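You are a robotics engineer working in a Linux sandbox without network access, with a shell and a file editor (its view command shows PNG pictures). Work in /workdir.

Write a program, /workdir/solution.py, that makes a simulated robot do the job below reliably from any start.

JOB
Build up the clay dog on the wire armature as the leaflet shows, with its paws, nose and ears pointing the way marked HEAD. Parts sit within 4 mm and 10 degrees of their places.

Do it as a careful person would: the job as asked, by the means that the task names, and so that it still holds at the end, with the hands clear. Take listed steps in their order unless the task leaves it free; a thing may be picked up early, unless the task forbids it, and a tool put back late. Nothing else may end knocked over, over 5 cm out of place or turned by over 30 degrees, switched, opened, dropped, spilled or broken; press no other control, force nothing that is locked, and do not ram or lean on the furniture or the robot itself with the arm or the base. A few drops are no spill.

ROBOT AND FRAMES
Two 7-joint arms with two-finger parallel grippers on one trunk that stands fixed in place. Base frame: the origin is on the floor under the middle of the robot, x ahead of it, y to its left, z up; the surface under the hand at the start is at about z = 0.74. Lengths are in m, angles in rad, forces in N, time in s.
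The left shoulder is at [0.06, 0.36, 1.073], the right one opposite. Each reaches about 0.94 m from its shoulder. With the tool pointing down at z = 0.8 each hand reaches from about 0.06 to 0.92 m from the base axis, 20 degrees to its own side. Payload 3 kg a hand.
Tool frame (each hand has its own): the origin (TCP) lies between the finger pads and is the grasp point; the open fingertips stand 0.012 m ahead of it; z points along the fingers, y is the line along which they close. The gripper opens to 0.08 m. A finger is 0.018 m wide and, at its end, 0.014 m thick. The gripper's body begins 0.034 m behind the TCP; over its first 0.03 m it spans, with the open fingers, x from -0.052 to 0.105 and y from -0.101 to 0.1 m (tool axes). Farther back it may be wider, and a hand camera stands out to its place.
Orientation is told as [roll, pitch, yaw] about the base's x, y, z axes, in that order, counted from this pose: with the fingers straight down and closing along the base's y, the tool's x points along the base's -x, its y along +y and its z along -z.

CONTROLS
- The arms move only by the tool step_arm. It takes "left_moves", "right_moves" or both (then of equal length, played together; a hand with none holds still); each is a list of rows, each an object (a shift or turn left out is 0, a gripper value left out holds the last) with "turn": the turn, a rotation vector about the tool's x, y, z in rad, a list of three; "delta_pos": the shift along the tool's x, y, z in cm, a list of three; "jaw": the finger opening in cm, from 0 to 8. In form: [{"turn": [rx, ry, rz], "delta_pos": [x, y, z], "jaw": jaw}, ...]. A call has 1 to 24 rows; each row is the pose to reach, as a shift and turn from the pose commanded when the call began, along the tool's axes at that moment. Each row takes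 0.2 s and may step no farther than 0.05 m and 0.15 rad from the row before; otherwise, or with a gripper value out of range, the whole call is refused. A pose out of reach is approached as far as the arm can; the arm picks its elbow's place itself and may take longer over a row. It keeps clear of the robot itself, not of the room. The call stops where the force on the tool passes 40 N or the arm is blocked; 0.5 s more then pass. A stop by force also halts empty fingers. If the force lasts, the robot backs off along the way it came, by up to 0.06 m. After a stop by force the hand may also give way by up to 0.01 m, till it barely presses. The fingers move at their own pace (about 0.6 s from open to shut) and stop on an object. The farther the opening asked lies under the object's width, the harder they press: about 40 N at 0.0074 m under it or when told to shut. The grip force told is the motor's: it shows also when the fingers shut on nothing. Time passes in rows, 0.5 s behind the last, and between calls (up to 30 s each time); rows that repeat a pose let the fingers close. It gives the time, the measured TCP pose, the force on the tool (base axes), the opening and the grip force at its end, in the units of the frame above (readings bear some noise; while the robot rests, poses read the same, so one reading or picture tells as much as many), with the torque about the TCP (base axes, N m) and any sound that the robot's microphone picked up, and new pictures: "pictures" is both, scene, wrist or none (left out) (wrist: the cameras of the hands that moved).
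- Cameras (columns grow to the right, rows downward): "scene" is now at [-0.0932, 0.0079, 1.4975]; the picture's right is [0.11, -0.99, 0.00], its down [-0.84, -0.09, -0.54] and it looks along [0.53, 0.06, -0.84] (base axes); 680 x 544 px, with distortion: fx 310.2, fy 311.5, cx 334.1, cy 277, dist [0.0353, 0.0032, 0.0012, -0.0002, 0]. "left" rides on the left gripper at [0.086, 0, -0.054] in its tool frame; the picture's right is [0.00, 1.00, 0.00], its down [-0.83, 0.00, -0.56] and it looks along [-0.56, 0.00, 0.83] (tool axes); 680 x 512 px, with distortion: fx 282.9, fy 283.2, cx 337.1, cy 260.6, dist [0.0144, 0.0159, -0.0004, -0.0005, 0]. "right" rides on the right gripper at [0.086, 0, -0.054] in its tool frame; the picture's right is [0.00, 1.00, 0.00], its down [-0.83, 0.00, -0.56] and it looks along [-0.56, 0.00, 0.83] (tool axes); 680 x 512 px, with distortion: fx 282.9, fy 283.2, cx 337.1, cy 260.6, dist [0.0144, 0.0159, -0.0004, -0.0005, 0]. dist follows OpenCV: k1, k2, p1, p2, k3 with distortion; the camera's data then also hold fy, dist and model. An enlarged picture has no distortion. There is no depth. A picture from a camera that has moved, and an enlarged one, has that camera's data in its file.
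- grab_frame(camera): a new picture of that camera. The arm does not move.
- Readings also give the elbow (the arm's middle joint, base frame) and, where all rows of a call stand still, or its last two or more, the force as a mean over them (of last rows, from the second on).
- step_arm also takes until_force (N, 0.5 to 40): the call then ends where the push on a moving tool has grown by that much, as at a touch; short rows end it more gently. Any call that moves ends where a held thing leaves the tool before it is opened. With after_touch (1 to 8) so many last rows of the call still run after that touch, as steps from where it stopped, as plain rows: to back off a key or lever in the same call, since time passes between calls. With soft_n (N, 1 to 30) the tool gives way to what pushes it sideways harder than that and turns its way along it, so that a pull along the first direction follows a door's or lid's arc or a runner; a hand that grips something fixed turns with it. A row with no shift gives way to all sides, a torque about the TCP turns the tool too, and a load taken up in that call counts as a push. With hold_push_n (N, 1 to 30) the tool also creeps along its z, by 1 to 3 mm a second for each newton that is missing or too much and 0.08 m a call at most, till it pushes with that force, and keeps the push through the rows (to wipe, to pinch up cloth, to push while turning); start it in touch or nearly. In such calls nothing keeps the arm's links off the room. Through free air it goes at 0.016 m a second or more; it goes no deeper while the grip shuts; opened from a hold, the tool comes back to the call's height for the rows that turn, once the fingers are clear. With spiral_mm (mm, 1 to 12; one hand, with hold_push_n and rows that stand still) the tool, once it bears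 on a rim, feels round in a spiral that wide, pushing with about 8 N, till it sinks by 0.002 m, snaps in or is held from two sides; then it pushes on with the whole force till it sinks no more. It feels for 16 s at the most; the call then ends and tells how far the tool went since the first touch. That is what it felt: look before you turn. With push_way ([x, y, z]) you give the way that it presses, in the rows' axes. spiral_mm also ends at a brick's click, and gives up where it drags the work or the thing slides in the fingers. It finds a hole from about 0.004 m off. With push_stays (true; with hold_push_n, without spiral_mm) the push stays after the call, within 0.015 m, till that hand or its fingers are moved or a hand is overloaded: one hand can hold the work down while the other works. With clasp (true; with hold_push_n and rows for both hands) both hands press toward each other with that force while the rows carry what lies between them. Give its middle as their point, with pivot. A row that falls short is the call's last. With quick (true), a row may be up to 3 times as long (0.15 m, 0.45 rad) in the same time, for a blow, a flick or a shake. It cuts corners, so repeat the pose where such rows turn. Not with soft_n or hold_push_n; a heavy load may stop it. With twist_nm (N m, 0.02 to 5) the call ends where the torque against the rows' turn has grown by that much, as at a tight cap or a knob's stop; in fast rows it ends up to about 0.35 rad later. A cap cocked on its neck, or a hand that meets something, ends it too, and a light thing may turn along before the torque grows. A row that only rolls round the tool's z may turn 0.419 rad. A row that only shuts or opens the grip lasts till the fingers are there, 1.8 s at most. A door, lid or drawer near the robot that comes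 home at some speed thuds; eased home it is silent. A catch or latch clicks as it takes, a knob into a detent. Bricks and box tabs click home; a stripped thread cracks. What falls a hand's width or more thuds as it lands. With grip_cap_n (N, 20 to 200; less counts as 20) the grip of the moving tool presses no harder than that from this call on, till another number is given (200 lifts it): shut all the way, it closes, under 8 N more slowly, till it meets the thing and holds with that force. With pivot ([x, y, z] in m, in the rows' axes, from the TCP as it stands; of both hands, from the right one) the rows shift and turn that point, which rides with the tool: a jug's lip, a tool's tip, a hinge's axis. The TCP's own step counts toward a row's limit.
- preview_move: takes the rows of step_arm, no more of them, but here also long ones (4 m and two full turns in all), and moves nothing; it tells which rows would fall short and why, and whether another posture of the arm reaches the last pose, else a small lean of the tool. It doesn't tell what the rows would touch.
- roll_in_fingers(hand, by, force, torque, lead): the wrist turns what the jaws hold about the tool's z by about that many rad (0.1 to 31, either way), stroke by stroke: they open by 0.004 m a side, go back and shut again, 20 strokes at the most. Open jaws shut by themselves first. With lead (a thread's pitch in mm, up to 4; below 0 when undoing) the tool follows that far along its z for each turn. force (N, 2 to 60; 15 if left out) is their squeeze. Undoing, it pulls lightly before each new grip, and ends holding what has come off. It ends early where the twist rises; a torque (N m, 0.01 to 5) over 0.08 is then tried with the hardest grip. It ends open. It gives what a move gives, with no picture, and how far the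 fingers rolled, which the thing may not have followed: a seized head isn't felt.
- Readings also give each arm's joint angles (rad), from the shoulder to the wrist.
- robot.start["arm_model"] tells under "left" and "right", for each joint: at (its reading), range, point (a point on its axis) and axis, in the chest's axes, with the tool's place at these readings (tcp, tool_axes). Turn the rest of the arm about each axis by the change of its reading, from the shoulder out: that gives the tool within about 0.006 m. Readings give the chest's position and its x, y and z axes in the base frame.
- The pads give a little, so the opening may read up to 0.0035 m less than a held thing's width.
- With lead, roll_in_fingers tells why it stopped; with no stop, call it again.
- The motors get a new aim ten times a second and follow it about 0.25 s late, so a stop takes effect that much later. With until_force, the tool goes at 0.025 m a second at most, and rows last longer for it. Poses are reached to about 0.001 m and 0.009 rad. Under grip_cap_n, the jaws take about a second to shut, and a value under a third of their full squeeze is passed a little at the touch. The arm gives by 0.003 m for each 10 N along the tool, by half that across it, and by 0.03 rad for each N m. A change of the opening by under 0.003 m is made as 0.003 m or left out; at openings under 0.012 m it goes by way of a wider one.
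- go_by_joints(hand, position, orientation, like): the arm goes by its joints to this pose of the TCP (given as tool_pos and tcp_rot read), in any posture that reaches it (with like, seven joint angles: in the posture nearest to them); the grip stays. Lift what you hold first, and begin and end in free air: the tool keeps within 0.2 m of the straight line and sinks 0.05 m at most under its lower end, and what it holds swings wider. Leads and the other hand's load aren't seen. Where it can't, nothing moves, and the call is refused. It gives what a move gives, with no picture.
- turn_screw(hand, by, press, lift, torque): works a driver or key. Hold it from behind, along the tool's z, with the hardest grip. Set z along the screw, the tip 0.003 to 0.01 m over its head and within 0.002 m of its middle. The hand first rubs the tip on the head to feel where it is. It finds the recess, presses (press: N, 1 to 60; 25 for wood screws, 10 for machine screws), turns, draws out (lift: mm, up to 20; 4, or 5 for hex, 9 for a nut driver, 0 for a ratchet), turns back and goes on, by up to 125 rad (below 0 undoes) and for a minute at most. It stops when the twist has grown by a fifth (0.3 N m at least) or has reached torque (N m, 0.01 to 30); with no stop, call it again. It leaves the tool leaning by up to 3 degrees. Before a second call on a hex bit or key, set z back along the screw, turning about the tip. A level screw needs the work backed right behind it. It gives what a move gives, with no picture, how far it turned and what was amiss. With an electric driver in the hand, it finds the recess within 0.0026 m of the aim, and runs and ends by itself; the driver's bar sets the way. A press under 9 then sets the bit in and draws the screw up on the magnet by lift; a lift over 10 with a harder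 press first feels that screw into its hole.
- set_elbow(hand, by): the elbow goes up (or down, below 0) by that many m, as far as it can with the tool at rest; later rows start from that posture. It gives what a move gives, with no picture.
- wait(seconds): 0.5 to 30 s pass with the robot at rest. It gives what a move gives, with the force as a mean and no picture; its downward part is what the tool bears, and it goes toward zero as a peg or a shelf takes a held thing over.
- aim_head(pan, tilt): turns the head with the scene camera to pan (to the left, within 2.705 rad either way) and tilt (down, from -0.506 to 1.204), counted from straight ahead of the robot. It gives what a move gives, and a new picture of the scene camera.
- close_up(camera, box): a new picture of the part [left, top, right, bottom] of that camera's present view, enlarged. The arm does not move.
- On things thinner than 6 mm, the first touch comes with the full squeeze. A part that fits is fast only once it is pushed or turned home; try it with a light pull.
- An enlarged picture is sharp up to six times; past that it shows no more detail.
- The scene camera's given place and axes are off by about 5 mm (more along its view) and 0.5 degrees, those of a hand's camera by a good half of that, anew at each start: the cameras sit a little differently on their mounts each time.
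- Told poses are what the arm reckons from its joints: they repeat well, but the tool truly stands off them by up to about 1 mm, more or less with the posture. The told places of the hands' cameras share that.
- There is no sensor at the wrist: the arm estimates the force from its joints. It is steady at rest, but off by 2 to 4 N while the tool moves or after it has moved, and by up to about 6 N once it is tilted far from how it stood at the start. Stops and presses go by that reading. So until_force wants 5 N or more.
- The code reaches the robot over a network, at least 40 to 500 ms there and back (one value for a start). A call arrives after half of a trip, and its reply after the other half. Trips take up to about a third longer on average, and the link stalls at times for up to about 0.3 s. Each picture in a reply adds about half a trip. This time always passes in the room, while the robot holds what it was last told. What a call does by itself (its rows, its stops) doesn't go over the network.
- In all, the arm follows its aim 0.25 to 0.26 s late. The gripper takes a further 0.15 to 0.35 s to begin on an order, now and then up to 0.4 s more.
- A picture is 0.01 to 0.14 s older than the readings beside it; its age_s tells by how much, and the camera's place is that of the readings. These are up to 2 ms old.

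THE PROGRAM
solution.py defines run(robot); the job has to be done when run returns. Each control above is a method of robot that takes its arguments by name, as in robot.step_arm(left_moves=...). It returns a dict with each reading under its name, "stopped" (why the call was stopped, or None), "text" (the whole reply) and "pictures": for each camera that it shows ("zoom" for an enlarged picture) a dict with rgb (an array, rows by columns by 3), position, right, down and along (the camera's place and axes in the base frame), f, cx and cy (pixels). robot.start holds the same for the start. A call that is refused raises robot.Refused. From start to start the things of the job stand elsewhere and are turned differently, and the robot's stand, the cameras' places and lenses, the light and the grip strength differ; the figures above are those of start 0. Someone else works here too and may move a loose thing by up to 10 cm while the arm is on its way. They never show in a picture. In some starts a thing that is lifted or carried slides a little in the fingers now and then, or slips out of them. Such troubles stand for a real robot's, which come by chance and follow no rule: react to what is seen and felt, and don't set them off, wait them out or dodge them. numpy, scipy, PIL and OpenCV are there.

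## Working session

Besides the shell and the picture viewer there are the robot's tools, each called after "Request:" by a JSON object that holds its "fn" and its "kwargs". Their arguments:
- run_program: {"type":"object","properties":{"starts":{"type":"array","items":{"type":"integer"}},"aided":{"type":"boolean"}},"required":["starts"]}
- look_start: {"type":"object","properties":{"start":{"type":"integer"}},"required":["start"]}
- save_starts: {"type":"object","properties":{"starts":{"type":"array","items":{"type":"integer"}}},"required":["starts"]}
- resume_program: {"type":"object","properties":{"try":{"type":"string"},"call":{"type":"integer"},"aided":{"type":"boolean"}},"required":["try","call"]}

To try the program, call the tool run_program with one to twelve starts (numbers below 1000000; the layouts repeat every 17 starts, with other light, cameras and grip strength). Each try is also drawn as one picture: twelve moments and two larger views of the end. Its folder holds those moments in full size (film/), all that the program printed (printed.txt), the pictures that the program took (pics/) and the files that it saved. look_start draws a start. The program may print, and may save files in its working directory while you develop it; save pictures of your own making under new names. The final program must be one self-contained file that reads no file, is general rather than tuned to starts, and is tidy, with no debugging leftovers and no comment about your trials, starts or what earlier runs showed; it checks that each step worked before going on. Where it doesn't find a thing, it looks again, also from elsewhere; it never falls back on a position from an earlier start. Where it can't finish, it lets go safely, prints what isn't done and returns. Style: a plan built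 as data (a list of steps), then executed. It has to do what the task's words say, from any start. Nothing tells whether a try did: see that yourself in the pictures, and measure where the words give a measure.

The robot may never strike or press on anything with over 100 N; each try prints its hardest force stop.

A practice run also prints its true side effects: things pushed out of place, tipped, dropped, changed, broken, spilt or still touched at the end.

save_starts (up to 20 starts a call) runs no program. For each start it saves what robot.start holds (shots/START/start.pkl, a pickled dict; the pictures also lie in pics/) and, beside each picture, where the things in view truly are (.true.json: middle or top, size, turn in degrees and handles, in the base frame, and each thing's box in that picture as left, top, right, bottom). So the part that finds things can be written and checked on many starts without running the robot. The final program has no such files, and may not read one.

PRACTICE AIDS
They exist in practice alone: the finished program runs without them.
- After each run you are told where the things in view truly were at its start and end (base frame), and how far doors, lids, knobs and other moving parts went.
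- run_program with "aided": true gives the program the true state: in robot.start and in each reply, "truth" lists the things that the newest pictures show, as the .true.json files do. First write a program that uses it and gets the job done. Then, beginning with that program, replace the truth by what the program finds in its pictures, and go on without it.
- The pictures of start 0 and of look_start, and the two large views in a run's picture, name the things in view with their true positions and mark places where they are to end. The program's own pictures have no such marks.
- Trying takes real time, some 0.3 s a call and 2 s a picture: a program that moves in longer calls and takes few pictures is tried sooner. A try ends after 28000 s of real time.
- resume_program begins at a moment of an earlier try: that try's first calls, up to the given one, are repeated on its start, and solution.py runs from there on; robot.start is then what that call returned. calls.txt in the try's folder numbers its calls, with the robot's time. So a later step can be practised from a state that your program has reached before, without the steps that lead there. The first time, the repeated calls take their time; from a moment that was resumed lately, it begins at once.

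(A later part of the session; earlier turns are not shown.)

```bash
cd /workdir && ls -la src dev | head -80 && cat src/a_head.py
```

```text
dev:
total 252
drwxr-xr-x 5 agent agent  4096 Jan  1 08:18 .
drwxr-xr-x 9 agent agent  4096 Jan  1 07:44 ..
drwxr-xr-x 2 agent agent  4096 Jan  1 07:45 __pycache__
-rw-r--r-- 1 agent agent   920 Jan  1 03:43 ba.py
-rw-r--r-- 1 agent agent  2489 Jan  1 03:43 ba2.py
-rw-r--r-- 1 agent agent   845 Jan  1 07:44 build.py
-rw-r--r-- 1 agent agent 73538 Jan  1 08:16 dog.py
-rw-r--r-- 1 agent agent  2514 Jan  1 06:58 fit2.py
-rw-r--r-- 1 agent agent  3035 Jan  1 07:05 fit3.py
-rw-r--r-- 1 agent agent  8168 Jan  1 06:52 fitmodel.py
-rw-r--r-- 1 agent agent  8278 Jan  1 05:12 lib.py
drwxr-xr-x 2 agent agent  4096 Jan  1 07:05 mod
-rw-r--r-- 1 agent agent   824 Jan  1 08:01 off.py
-rw-r--r-- 1 agent agent  1232 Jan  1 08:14 p1.py
-rw-r--r-- 1 agent agent  1461 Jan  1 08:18 p2.py
-rw-r--r-- 1 agent agent  6587 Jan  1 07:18 phys.py
-rw-r--r-- 1 agent agent  1536 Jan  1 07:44 rec.py
-rw-r--r-- 1 agent agent  7835 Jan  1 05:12 scan.py
drwxr-xr-x 2 agent agent  4096 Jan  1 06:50 ses
-rw-r--r-- 1 agent agent  3271 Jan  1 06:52 shape.py
-rw-r--r-- 1 agent agent   898 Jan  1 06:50 split.py
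-rw-r--r-- 1 agent agent  1681 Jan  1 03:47 t1.py
-rw-r--r-- 1 agent agent   875 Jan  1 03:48 t2.py
-rw-r--r-- 1 agent agent   251 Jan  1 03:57 t3.py
-rw-r--r-- 1 agent agent  1166 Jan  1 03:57 t4.py
-rw-r--r-- 1 agent agent   931 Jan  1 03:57 t5.py
-rw-r--r-- 1 agent agent   552 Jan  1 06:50 t6.py
-rw-r--r-- 1 agent agent   655 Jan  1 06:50 t7.py
-rw-r--r-- 1 agent agent   786 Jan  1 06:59 t8.py
-rw-r--r-- 1 agent agent   671 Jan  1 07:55 v1.py
-rw-r--r-- 1 agent agent   658 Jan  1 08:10 v10.py
-rw-r--r-- 1 agent agent   387 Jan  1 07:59 v2.py
-rw-r--r-- 1 agent agent   725 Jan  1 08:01 v3.py
-rw-r--r-- 1 agent agent   807 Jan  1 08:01 v4.py
-rw-r--r-- 1 agent agent   833 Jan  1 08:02 v5.py
-rw-r--r-- 1 agent agent  1759 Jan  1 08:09 v6.py
-rw-r--r-- 1 agent agent  1117 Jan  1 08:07 v7.py
-rw-r--r-- 1 agent agent  3002 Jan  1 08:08 v8.py
-rw-r--r-- 1 agent agent   641 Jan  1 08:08 v9.py
-rw-r--r-- 1 agent agent  7345 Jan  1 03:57 vis.py

src:
total 80
drwxr-xr-x 2 agent agent  4096 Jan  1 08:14 .
drwxr-xr-x 9 agent agent  4096 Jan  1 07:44 ..
-rw-r--r-- 1 agent agent 11291 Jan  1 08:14 a_head.py
-rw-r--r-- 1 agent agent  6488 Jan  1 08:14 c_shape.py
-rw-r--r-- 1 agent agent  4568 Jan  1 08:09 d_picture.py
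-rw-r--r-- 1 agent agent  6301 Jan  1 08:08 e_armature.py
-rw-r--r-- 1 agent agent  7502 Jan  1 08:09 e_fit.py
-rw-r--r-- 1 agent agent  6918 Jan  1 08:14 f_scene.py
-rw-r--r-- 1 agent agent  8327 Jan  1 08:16 k_plan.py
-rw-r--r-- 1 agent agent  7015 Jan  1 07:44 m_robot.py
"""Builds the clay dog on its wire armature.

The hand cameras map the table, find the armature and tell each clay part by its outline. For each
step of PLAN a grip is sought that is free both where the part lies and at its seat; if there is
none, the part is first set down in a better way. The other hand's camera then measures how the part
sits in the fingers, the part is lowered onto its wire or peg, and its place is checked in pictures.

Lengths are in metres and angles in radians, unless noted. The armature's frame lies in the middle
of the board's top, with x toward HEAD. A part's frame lies between its holes on its underside, with
the armature's axes once the part is in place.
"""
from collections import namedtuple
from functools import cached_property, lru_cache

import cv2
import numpy as np
from scipy import ndimage
from scipy.spatial import ConvexHull, cKDTree
from scipy.spatial.transform import Rotation

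# The leaflet. Seats and the top of the wire or peg are in mm in the armature's frame; "on" names the
# part whose pegs carry this one.
Step = namedtuple("Step", "part seats peg_top on", defaults=[None])
PLAN = [
    Step("front paw", [(55, 14.5, 0), (55, -14.5, 0)], 139),
    Step("hind paw", [(-68, 14.5, 0), (-68, -14.5, 0)], 139),
    Step("upper foreleg", [(55, 14.5, 51.8), (55, -14.5, 51.8)], 139),
    Step("thigh", [(-68, 14.5, 54.1), (-68, -14.5, 54.1)], 139),
    Step("rump", [(-68, 0, 104.2)], 139),
    Step("breast", [(55, 0, 100.5)], 139),
    Step("ribcage", [(2, 0, 94.3)], 124),
    Step("back strip", [(-13.8, 0.5, 152.4)], 160, "ribcage"),
    Step("tail", [(-79.6, 0, 151.8)], 165.5, "rump"),
    Step("neck", [(63, 0, 152.3)], 172, "breast"),
    Step("head", [(74, 0, 196.4)], 212, "neck"),
    Step("ear", [(70.7, 10.5, 225.6), (70.7, -10.5, 225.6)], 234.2, "head"),
]

# The workplace.
TABLE, MAT_TOP, BOARD_TOP, TALLEST = 0.740, 0.752, 0.768, 1.07
AREA = np.array([[0.14, -0.62], [0.98, 0.62]])
BOARD = np.array([[0.125, 0.055, 0], [-0.125, 0.055, 0], [-0.125, -0.055, 0], [0.125, -0.055, 0]])
WIRES = np.array([[0.055, 0.0145, 0], [0.055, -0.0145, 0], [-0.068, 0.0145, 0], [-0.068, -0.0145, 0]])
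WIRE_TOP = 0.139
POST = np.array([0.002, 0, 0])
POST_BLOCKS = [(0.004, 0.004, 0, 0.091), (0.013, 0.01, 0.091, 0.094), (0.003, 0.003, 0.094, 0.124)]
TRAVEL = 1.19                           # height of the tool for long moves and for most pictures
SHOW_AT = np.array([0.43, 0, 1.17])     # where a held part is shown to the other hand's camera

# The robot. The hand is a set of boxes in the tool frame: low corner, high corner, and the finger
# (-1 or 1) that the box moves with.
SIDE = {"left": 1, "right": -1}
OTHER = {"left": "right", "right": "left"}
HAND = [
    ((-0.009, 0, -0.008), (0.009, 0.015, 0.012), 1),
    ((-0.009, -0.015, -0.008), (0.009, 0, 0.012), -1),
    ((-0.0105, 0.003, -0.034), (0.0105, 0.027, -0.008), 1),
    ((-0.0105, -0.027, -0.034), (0.0105, -0.003, -0.008), -1),
    ((-0.021, -0.102, -0.06), (0.021, 0.102, -0.033), 0),
    ((-0.032, -0.104, -0.125), (0.032, 0.104, -0.06), 0),
    ((-0.052, -0.016, -0.078), (-0.03, 0.016, -0.042), 0),
    ((0.068, -0.014, -0.081), (0.106, 0.014, -0.046), 0),
    ((0.02, -0.006, -0.095), (0.08, 0.006, -0.072), 0),
    ((-0.048, -0.088, -0.16), (0.048, 0.088, -0.1), 0),
]
POINTING_DOWN = np.diag([-1.0, 1.0, -1.0])
CAMERA_AT = np.array([0.0865, 0, -0.054])
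CAMERA_AXES = np.array([[0, 1, 0], [-0.8271, 0, -0.5622], [-0.5622, 0, 0.8271]]).T
FULL_OPEN = 0.08
GRIP_FORCE = 25
UP = np.array([0.0, 0.0, 1.0])


# ---------------------------------------------------------------------------------------- geometry

def pose(rotation=np.eye(3), position=np.zeros(3)):
    rotation, position = np.asarray(rotation), np.asarray(position)
    result = np.zeros(np.broadcast_shapes(rotation.shape[:-2], position.shape[:-1]) + (4, 4))
    result[..., :3, :3], result[..., :3, 3], result[..., 3, 3] = rotation, position, 1
    return result


def inverse(frame):
    back = np.swapaxes(frame[..., :3, :3], -1, -2)
    return pose(back, -(back @ frame[..., :3, 3:])[..., 0])


def apply(frame, points):
    if frame.ndim == 2:
        return points @ frame[:3, :3].T + frame[:3, 3]
    return points @ np.swapaxes(frame[:, :3, :3], 1, 2) + frame[:, None, :3, 3]


def turn(vector):
    return Rotation.from_rotvec(vector).as_matrix()


def turn_z(angle):
    return turn(np.multiply.outer(angle, UP))


def turn_vector(rotation):
    return Rotation.from_matrix(rotation).as_rotvec()


def heading(frame):
    return np.arctan2(frame[1, 0] - frame[0, 1], frame[0, 0] + frame[1, 1])


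def raised(frame, height):
    return pose(position=np.multiply.outer(height, UP)) @ frame


def unit(vectors):
    return vectors / (np.linalg.norm(vectors, axis=-1, keepdims=True) + 1e-15)


def circle(count):
    angles = 2 * np.pi * np.arange(count) / count
    return np.c_[np.cos(angles), np.sin(angles)]


def sphere(count):
    """Directions spread evenly, the first one straight up."""
    heights, angles = np.linspace(1, -1, count), 2.39996 * np.arange(count)
    return np.c_[np.sqrt(1 - heights ** 2)[:, None] * np.c_[np.cos(angles), np.sin(angles)], heights]


def righting(ways):
    """The least rotations that make these directions point up."""
    axes = unit(np.cross(ways, UP) + [1e-9, 0, 0])
    return turn(axes * np.arccos(np.clip(ways[..., 2:], -1, 1)))


def grid(*axes):
    return np.stack(np.meshgrid(*axes, indexing="ij"), -1)


def thinned(points, spacing):
    """Indices of one point in each cube of that size."""
    return np.unique(np.floor(points / spacing).astype(int) @ [1 << 40, 1 << 20, 1], return_index=True)[1]


def facing(azimuth, tilt=0.0):
    """Tool axes with the camera looking toward the azimuth and the fingers tilted that way."""
    return turn_z(azimuth) @ turn([0, -tilt, 0]) @ POINTING_DOWN


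def between(start, goal, step, angle=0.13):
    """Evenly spaced poses on the straight way from start to goal, the goal included."""
    spin, shift = turn_vector(start[:3, :3].T @ goal[:3, :3]), goal[:3, 3] - start[:3, 3]
    count = int(max(np.linalg.norm(shift) / step, np.linalg.norm(spin) / angle)) + 1
    shares = np.arange(1, count + 1)[:, None] / count
    return pose(start[:3, :3] @ turn(shares * spin), start[:3, 3] + shares * shift)


def hand_boxes(opening):
    return np.array([[low, high] + np.array([0, side * opening / 2, 0]) for low, high, side in HAND])


def hidden(points, eye, tool, opening, margin=0.0015):
    """Which of the points a hand hides from the eye."""
    boxes, local = hand_boxes(opening), apply(inverse(tool), points)
    way = apply(inverse(tool), eye) - local + 1e-12
    first, second = (boxes[:, None, 0] - margin - local) / way, (boxes[:, None, 1] + margin - local) / way
    enter, leave = np.minimum(first, second).max(2), np.maximum(first, second).min(2)
    return ((enter < leave) & (leave > 0) & (enter < 1)).any(0)


class Arm:
    """The kinematics of one arm, for many postures at once."""

    REST = np.array([0, 0, 0, 2.2, 0, 1.0, -0.8])
    WEIGHT = np.array([0.3, 0.1, 1, 0.05, 1, 0.3, 0.1])

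    def __init__(self, start, hand):
        model = start["arm_model"][hand]
        chest = pose(np.transpose(start["chest axes"]), start["chest position"])
        self.zero, (self.low, self.high) = np.array(model["at"]), np.transpose(model["range"])
        self.points = apply(chest, np.array(model["point"]))
        self.axes = unit(np.array(model["axis"]) @ chest[:3, :3].T)
        self.cross = np.cross(np.eye(3), self.axes[:, None])
        self.tool = chest @ pose(turn(turn_vector(np.transpose(model["tool_axes"]))), model["tcp"])

    def forward(self, joints):
        """The tool's poses, and a point on each joint's axis with that axis."""
        angles = (joints - self.zero)[..., None, None]
        turns = np.eye(3) + np.sin(angles) * self.cross + (1 - np.cos(angles)) * (self.cross @ self.cross)
        rotation, shift, points, axes = np.eye(3)[None], np.zeros((len(joints), 3)), [], []
        for joint in range(7):
            points.append(rotation @ self.points[joint] + shift)
            rotation = rotation @ turns[:, joint]
            axes.append(rotation @ self.axes[joint])
            shift = points[-1] - rotation @ self.points[joint]
        return pose(rotation, shift) @ self.tool, np.stack(points, 1), np.stack(axes, 1)

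    def strain(self, joints):
        """How awkward postures are (far from rest, near a limit, wrist straight), and the gradient."""
        over = np.maximum(joints - self.high + 0.45, 0) - np.maximum(self.low + 0.45 - joints, 0)
        over[:, 5] -= np.maximum(0.5 - joints[:, 5], 0)
        away = joints - self.REST
        return (self.WEIGHT * away ** 2 + 20 * over ** 2).sum(1), self.WEIGHT * away + 20 * over

    def solve(self, goals, joints, rounds=50, ease=0.25):
        """Postures that reach the goals, sought from the given ones, and their strain (inf: not reached)."""
        for left in range(rounds, 0, -1):
            tool, points, axes = self.forward(joints)
            spin = turn_vector(goals[:, :3, :3] @ np.swapaxes(tool[:, :3, :3], 1, 2))
            error = np.hstack([goals[:, :3, 3] - tool[:, :3, 3], 0.3 * spin])[..., None]
            rates = np.concatenate([np.cross(axes, tool[:, None, :3, 3] - points), 0.3 * axes], 2)
            jacobian = np.swapaxes(rates, 1, 2)
            wish = -np.clip(self.strain(joints)[1] * ease * (left > 8), -0.15, 0.15)[..., None]
            rest = np.linalg.solve(jacobian @ rates + 2e-4 * np.eye(6), error - jacobian @ wish)
            change = (wish + rates @ rest)[..., 0]
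            change *= np.minimum(1, 0.4 / (np.abs(change).max(1, keepdims=True) + 1e-9))
            joints = np.clip(joints + change, self.low + 0.06, self.high - 0.06)
        return joints, np.where(np.linalg.norm(error, axis=(1, 2)) < 1e-3, self.strain(joints)[0], np.inf)

    def best(self, goals):
        """The easiest posture for each goal, and its strain."""
        seeds = self.REST + np.outer([-1.8, 0, 1.8], np.eye(7)[6])
        joints, strain = self.solve(np.repeat(goals, 3, 0), np.tile(seeds, (len(goals), 1)))
        pick = 3 * np.arange(len(goals)) + strain.reshape(-1, 3).argmin(1)
        return joints[pick], strain[pick]

    def balls(self, joints):
        """Centres and radii of balls that enclose the wrist and the forearm."""
        _, points, axes = self.forward(joints)
        elbow, wrist, flange = points[:, 3], points[:, 5], points[:, 6]
        back, out = unit(elbow - wrist), axes[:, 5]
        centres = [flange + 0.05 * axes[:, 6], flange + 0.11 * axes[:, 6], wrist, wrist + 0.075 * out,
                   wrist + 0.08 * (back + out), wrist + 0.16 * back + 0.05 * out, wrist + 0.24 * back,
                   wrist + 0.32 * back]
        return np.stack(centres, 1), np.array([0.055, 0.06, 0.06, 0.06, 0.055, 0.065, 0.075, 0.08])

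    def above(self, goals):
        """Poses at travel height over the goals, drawn in or out to where the arm reaches well."""
        tops = raised(goals, TRAVEL - goals[:, 2, 3])
        out = tops[:, :2, 3] - 0.2 * tops[:, :2, 2] - self.points[0, :2]
        radius = np.linalg.norm(out, axis=1, keepdims=True)
        tops[:, :2, 3] += out * (np.clip(radius, 0.36, 0.64) / radius - 1)
        return tops
```

```bash
cd /workdir && cat src/k_plan.py src/m_robot.py
```

```text
# ------------------------------------------------------------------------------------ choosing grips

Move = namedtuple("Move", "cost hand grip width opening joints goal")


def hand_skin(boxes, spacing):
    """Rows of: a point on the hand, the normal there, and the way that it moves as the fingers open."""
    rows = []
    for low, high, finger in boxes:
        lines = [np.linspace(start, end, int((end - start) / spacing) + 2) for start, end in zip(low, high)]
        for axis in range(3):
            for side, level in ((-1, low[axis]), (1, high[axis])):
                face = grid(*lines[:axis], [level], *lines[axis + 1:]).reshape(-1, 3)
                rows.append(np.c_[face, np.tile([*side * np.eye(3)[axis], 0, finger / 2, 0], (len(face), 1))])
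    return np.vstack(rows)


FINGER_SKIN, BODY_SKIN = hand_skin(HAND[:4], 0.004), hand_skin(HAND[4:], 0.009)
ROUGH_SKIN = np.vstack([FINGER_SKIN[::5], BODY_SKIN[::11]])
TOOL_AXES = np.concatenate([
    (turn_z(np.radians(np.arange(0, 360, step)))[:, None] @ turn([np.radians(roll), 0, 0])
     @ turn(np.outer(np.radians(np.arange(0, 360, 15)), [0, 1, 0])) @ POINTING_DOWN).reshape(-1, 3, 3)
    for roll, step in [(0, 7.5)] + [(side * roll, 15) for roll in range(15, 90, 15) for side in (-1, 1)]])


@lru_cache(maxsize=4000)
def contacts(shape, index):
    """The best grips on a part with these tool axes: tool poses in its frame, widths and costs."""
    axes = TOOL_AXES[index]
    (x, y, z), normals = ((shape.skin - shape.centre) @ axes).T, shape.normals @ axes
    across, along = np.arange(x.min(), x.max(), 0.003), z.min() + np.arange(-0.006, 0.029, 0.003)
    pad_middles, means, overhang, cover = grid(across, along + 0.002), [], [], 0
    for side in (1, -1):
        on = side * normals[:, 1] > -0.1
        in_line, ahead = np.abs(x[on] - across[:, None]) < 0.009, z[on, None] - along
        weights = in_line * np.exp(side * y[on] / 0.0005)
        values = np.stack([np.ones(len(x)), side * y, x, z, x ** 2 + z ** 2, *normals.T[::2]])[:, None, on]
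        on_pad = (np.abs(ahead - 0.002) < 0.01).astype(float)
        sums, cover = (weights * values) @ on_pad + 1e-90, cover + in_line * np.abs(normals[on, 1]) @ on_pad / 250
        means.append(np.moveaxis(sums[1:] / sums[0], 0, 2))
        overhang.append(0.0005 * np.log((weights @ (ahead < -0.008) + 1e-90) / sums[0]))
    means = np.array(means)
    depth, spot = means[..., 0], means[..., 1:3]
    width = depth.sum(0) + 0.001
    slope = np.linalg.norm(means[..., 4:], axis=-1).max(0)
    skew = np.linalg.norm(spot[0] - spot[1], axis=-1) / width.clip(0.005)
    patch = np.sqrt(np.abs(means[..., 3] - (spot ** 2).sum(-1))).mean(0)
    off_pad = np.abs(spot.mean(0) - pad_middles).max(-1) / 0.0095
    lever = np.linalg.norm(spot.mean(0), axis=-1)
    cost = 10 * slope ** 2 + 15 * skew ** 2 + 2 * np.exp(-patch / 0.004) + 2 * off_pad ** 4 + 1.2e6 * shape.volume * lever
    cost += 150 * (width - 0.058).clip(0) + 2.5 * (1 - np.minimum(cover, 1)) ** 2
    usable = (slope < 0.5) & (skew < 0.35) & (off_pad < 0.9) & (width > 0.008) & (width < 0.072)
    usable &= np.max(overhang, 0) < 0.002
    points = np.dstack([pad_middles[..., 0], (depth[0] - depth[1]) / 2, pad_middles[..., 1] - 0.002])[usable]
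    return points @ axes.T + shape.centre, width[usable], cost[usable]


class Place:
    """A pose of a part among other things, to which the hand comes straight down.

    Where a wire is in the hand's way, the part may be let go up to "drop" above that pose."""

    MARGINS = {0.0045: 0, 0.003: 0.7, 0.0015: 2.2}

    def __init__(self, shape, frame, relief, drop=0.0):
        self.shape, self.frame, self.relief, self.drop = shape, frame, relief, drop

    @cached_property
    def own(self):
        return Relief(np.zeros_like(self.relief.heights)).plus(apply(self.frame, self.shape.skin))

    def awkwardness(self, axes):
        """The cost of the hand's lean here, for tool axes in the part's frame."""
        _, roll, upright = np.moveaxis(self.frame[2, :3] @ axes, -1, 0)
        return np.where((upright < -0.47) & (np.abs(roll) < 0.43), 3 * (1 + upright) + 20 * roll ** 2, np.inf)

    def lift(self, relief, skin, axes, points, openings):
        """How much higher the hand would have to be for its skin to clear the relief by 2 mm."""
        rotation = self.frame[:3, :3] @ axes
        skin = skin[skin[:, 3:6] @ rotation[2] < -0.01]
        spots = apply(self.frame, points)[:, None] + skin[:, :3] @ rotation.T
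        spots += openings[:, None, None] * (skin[:, 6:] @ rotation.T)
        return ((relief.at(spots) - spots[..., 2]).max(1) + 0.002).clip(0)

    def judge(self, axes, points, widths):
        """For grips with the same tool axes: their cost here, the opening needed and the drop."""
        result = np.tile([np.inf, 0, 0], (len(points), 1))
        needed = np.maximum(self.lift(self.relief.widened(0.0015), FINGER_SKIN, axes, points, widths),
                            self.lift(self.relief.widened(0.006), BODY_SKIN, axes, points, widths))
        live = (needed <= self.drop) & (self.lift(self.own.widened(0.003), BODY_SKIN, axes, points, widths) == 0)
        for margin, penalty in self.MARGINS.items():
            for extra in (0.003, 0.011):
                chosen = np.flatnonzero(live & (result[:, 0] > penalty + 250 * needed))
                openings = np.minimum(widths[chosen] + 2 * margin + extra, FULL_OPEN)
                fingers = (FINGER_SKIN, axes, points[chosen], openings)
                drops = np.maximum(needed[chosen], self.lift(self.relief.widened(margin), *fingers))
                costs = penalty + 250 * drops
                better = (drops <= self.drop) & (costs < result[chosen, 0])
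                better &= self.lift(self.own.widened(margin), *fingers) == 0
                result[chosen[better]] = np.c_[costs, openings, drops][better]
        return result.T

    def postures(self, arm, grips):
        """For each grip the posture at travel height from which the arm comes down, and the cost."""
        tools = self.frame @ grips
        joints, strain = arm.best(tools)
        strain[self.relief.touches(*arm.balls(joints))] = np.inf
        for goals in np.swapaxes(way_up(arm, tools), 0, 1):
            before = joints
            joints, there = arm.solve(goals, joints, 30, ease=0.1)
            strain = np.where(np.abs(joints - before).max(1) < 1.5, np.maximum(strain, there), np.inf)
        return joints, np.where(strain < 8, 0.5 * strain, np.inf)


def find_move(arms, start, goal, limit=22.0, shunned=()):
    """The cheapest move of a part from one place to the other; None if none costs less than the limit."""
    leans = start.awkwardness(TOOL_AXES) + goal.awkwardness(TOOL_AXES)
    best = None
    for batch in np.array_split(np.argsort(leans), len(leans) // 120):
        options = []
        for index in batch[leans[batch] + 2 < limit]:
            axes, (points, widths, costs) = TOOL_AXES[index], contacts(start.shape, index)
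            costs = costs + leans[index] + sum(6 * (np.sum(axes * other[:3, :3]) > 2.85) for other in shunned)
            least = costs.copy()
            for place in (goal, start):
                drops = place.lift(place.relief.widened(0.0015), ROUGH_SKIN, axes, points, widths)
                least += np.where(drops <= place.drop, 250 * drops, np.inf)
            kept = np.argsort(least)[:min(20, (least + 1 < limit).sum())]
            if len(kept):
                (there, _, _), (here, openings, _) = (place.judge(axes, points[kept], widths[kept])
                                                      for place in (goal, start))
                costs = costs[kept] + here + there
                pick = costs.argmin()
                if costs[pick] + 1 < limit:
                    options.append((costs[pick], pose(axes, points[kept][pick]), widths[kept][pick], openings[pick]))
        for hand, arm in arms.items() if options else ():
            grips = np.array([option[1] for option in options])
            joints, costs = start.postures(arm, grips)
            costs += goal.postures(arm, grips)[1] + [option[0] for option in options]
            pick = costs.argmin()
            if costs[pick] < limit:
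                limit, best = costs[pick], Move(costs[pick], hand, *options[pick][1:], joints[pick], goal)
    return best


# ------------------------------------------------------------------------------------------ motion

class Trouble(Exception):
    """An attempt has failed in a way that another attempt may mend."""


class Body:
    """Moves the arms and takes pictures."""

    def __init__(self, robot):
        self.robot, self.reading = robot, robot.start
        self.arms = {hand: Arm(robot.start, hand) for hand in SIDE}
        self.cameras = {hand: Camera(robot.start["pictures"][hand]) for hand in SIDE}
        self.parked = set()

    def tool(self, hand):
        rotation = Rotation.from_euler("xyz", self.reading[hand + "_tcp_rot"]).as_matrix()
        return pose(rotation @ POINTING_DOWN, self.reading[hand + "_tool_pos"])

    def opening(self, hand):
        return self.reading[hand + "_grip_width"]

    def joints(self, hand):
        return np.array(self.reading[hand + "_joint angles"])

    def wait(self, seconds=0.5):
        self.reading = self.robot.wait(seconds=seconds)

    def slide(self, hand, *goals, step=0.04, jaw=None, **options):
        """Moves in straight lines through the goals. Gives the reason for a stop, or None."""
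        self.parked.discard(hand)
        corners = (self.tool(hand),) + goals
        way = np.concatenate([between(start, goal, step) for start, goal in zip(corners, goals)])
        for first in range(0, len(way), 22):
            rows = [{"turn": turn_vector(row[:3, :3]).tolist(), "delta_pos": (100 * row[:3, 3]).tolist()}
                    for row in inverse(self.tool(hand)) @ way[first:first + 22]]
            if jaw is not None:
                rows[0]["jaw"] = 100 * float(min(jaw, FULL_OPEN))
            self.reading = self.robot.step_arm(**{hand + "_moves": rows}, **options)
            if self.reading["stopped"]:
                return self.reading["stopped"]
        return None

    def set_jaw(self, hand, opening):
        row = {"jaw": 100 * float(min(opening, FULL_OPEN))}
        self.reading = self.robot.step_arm(**{hand + "_moves": [row]}, grip_cap_n=GRIP_FORCE)
        self.wait()

    def rise(self, hand):
        """Goes straight up until the hand is clear of all that stands on the table."""
        tool = self.tool(hand)
        if tool[2, 3] < TRAVEL - 0.03:
            return self.slide(hand, *way_up(self.arms[hand], tool[None])[0])
        return None

    def swing(self, hand, joints):
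        """Goes by the joints to a posture at travel height, if need be by way of easier ones."""
        self.parked.discard(hand)
        arm = self.arms[hand]
        home = arm.best(pose(facing(0), [[0.5, 0.3 * SIDE[hand], TRAVEL + 0.05]]))[0][0]
        stops = [np.r_[home[:6], end[6]] for end in (self.joints(hand), joints)]
        for route in ([joints], [home, joints], stops + [joints]):
            try:
                for stop in route:
                    goal = arm.forward(stop[None])[0][0]
                    angles = Rotation.from_matrix(goal[:3, :3] @ POINTING_DOWN).as_euler("xyz")
                    self.reading = self.robot.go_by_joints(hand=hand, position=goal[:3, 3].tolist(),
                                                           orientation=angles.tolist(), like=stop.tolist())
                    if self.reading["stopped"]:
                        raise Trouble(f"the {hand} arm was stopped on its way: {self.reading['stopped']}")
                return
            except self.robot.Refused:
                continue
        raise Trouble(f"the {hand} arm found no way")

    def park(self, hand):
        if hand not in self.parked:
            self.rise(hand)
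            place = pose(facing(0), [[0.36, 0.62 * SIDE[hand], TRAVEL]])
            self.swing(hand, self.arms[hand].best(place)[0][0])
            self.parked.add(hand)

    def travel(self, hand, joints):
        """Takes one arm to a posture at travel height, with the other out of the way."""
        self.rise(hand)
        self.park(OTHER[hand])
        self.swing(hand, joints)

    def picture(self, hand, target, radius, fingers=False):
        """An enlarged picture of a ball around the target; the fingers are left out unless asked for."""
        camera, tool = self.cameras[hand], self.tool(hand)
        box = camera.box(apply(inverse(tool), target), radius, fingers)
        shot = self.robot.close_up(camera=hand, box=box)["pictures"]["zoom"]
        return Picture(shot, camera, (tool, self.opening(hand)) if fingers else None)

    def viewpoints(self, target, count, elevations=(42, 55, 75)):
        """Hands and postures at travel height that see the target from directions far apart."""
        options = []
        for hand, arm in self.arms.items():
            tools, ways = [], []
            for elevation in np.radians(elevations):
                for azimuth in np.radians(np.arange(0, 360, 30)):
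                    axes = facing(azimuth, max(np.radians(52) - elevation, 0))
                    offset = axes @ CAMERA_AT
                    way = np.array([np.cos(azimuth), np.sin(azimuth), -np.tan(elevation)])
                    eye = target + way * (TRAVEL + offset[2] - target[2]) / way[2]
                    if 0.2 < (eye - offset)[0] < 0.78 and abs(eye[1]) < 0.66:
                        tools.append(pose(axes, eye - offset))
                        ways.append(unit(way))
            if tools:
                joints, strain = arm.best(np.array(tools))
                options += [(hand, *option) for option in zip(joints, strain, ways) if option[1] < 4]
        chosen = []
        while options and len(chosen) < count:
            def merit(option):
                hand, _, strain, way = option
                apart = min([np.linalg.norm(way - other[3]) for other in chosen], default=1)
                new_hand = bool(chosen) and all(hand != other[0] for other in chosen)
                return apart + 0.5 * way[2] - 0.06 * strain - 0.12 * new_hand
            chosen.append(options.pop(int(np.argmax([merit(option) for option in options]))))
        return [(hand, joints) for hand, joints, _, _ in chosen]

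    def look(self, targets, radius, count, **options):
        """Pictures of each target from several sides, taken along a short round."""
        views = [(*view, target) for target in targets for view in self.viewpoints(target, count, **options)]
        pictures = []
        while views:
            effort = [np.abs(joints - self.joints(hand)).max() + 9 * (hand in self.parked)
                      for hand, joints, _ in views]
            hand, joints, target = views.pop(int(np.argmin(effort)))
            try:
                self.travel(hand, joints)
            except Trouble:
                continue
            self.wait()
            pictures.append(self.picture(hand, target, radius))
        return pictures


def way_up(arm, tools):
    """For each tool pose the corners of its way to travel height: straight up, then over to the top."""
    clear = raised(tools, np.maximum(1.1 - tools[:, 2, 3], 0.02))
    return np.stack([clear, arm.above(tools)], 1)
```

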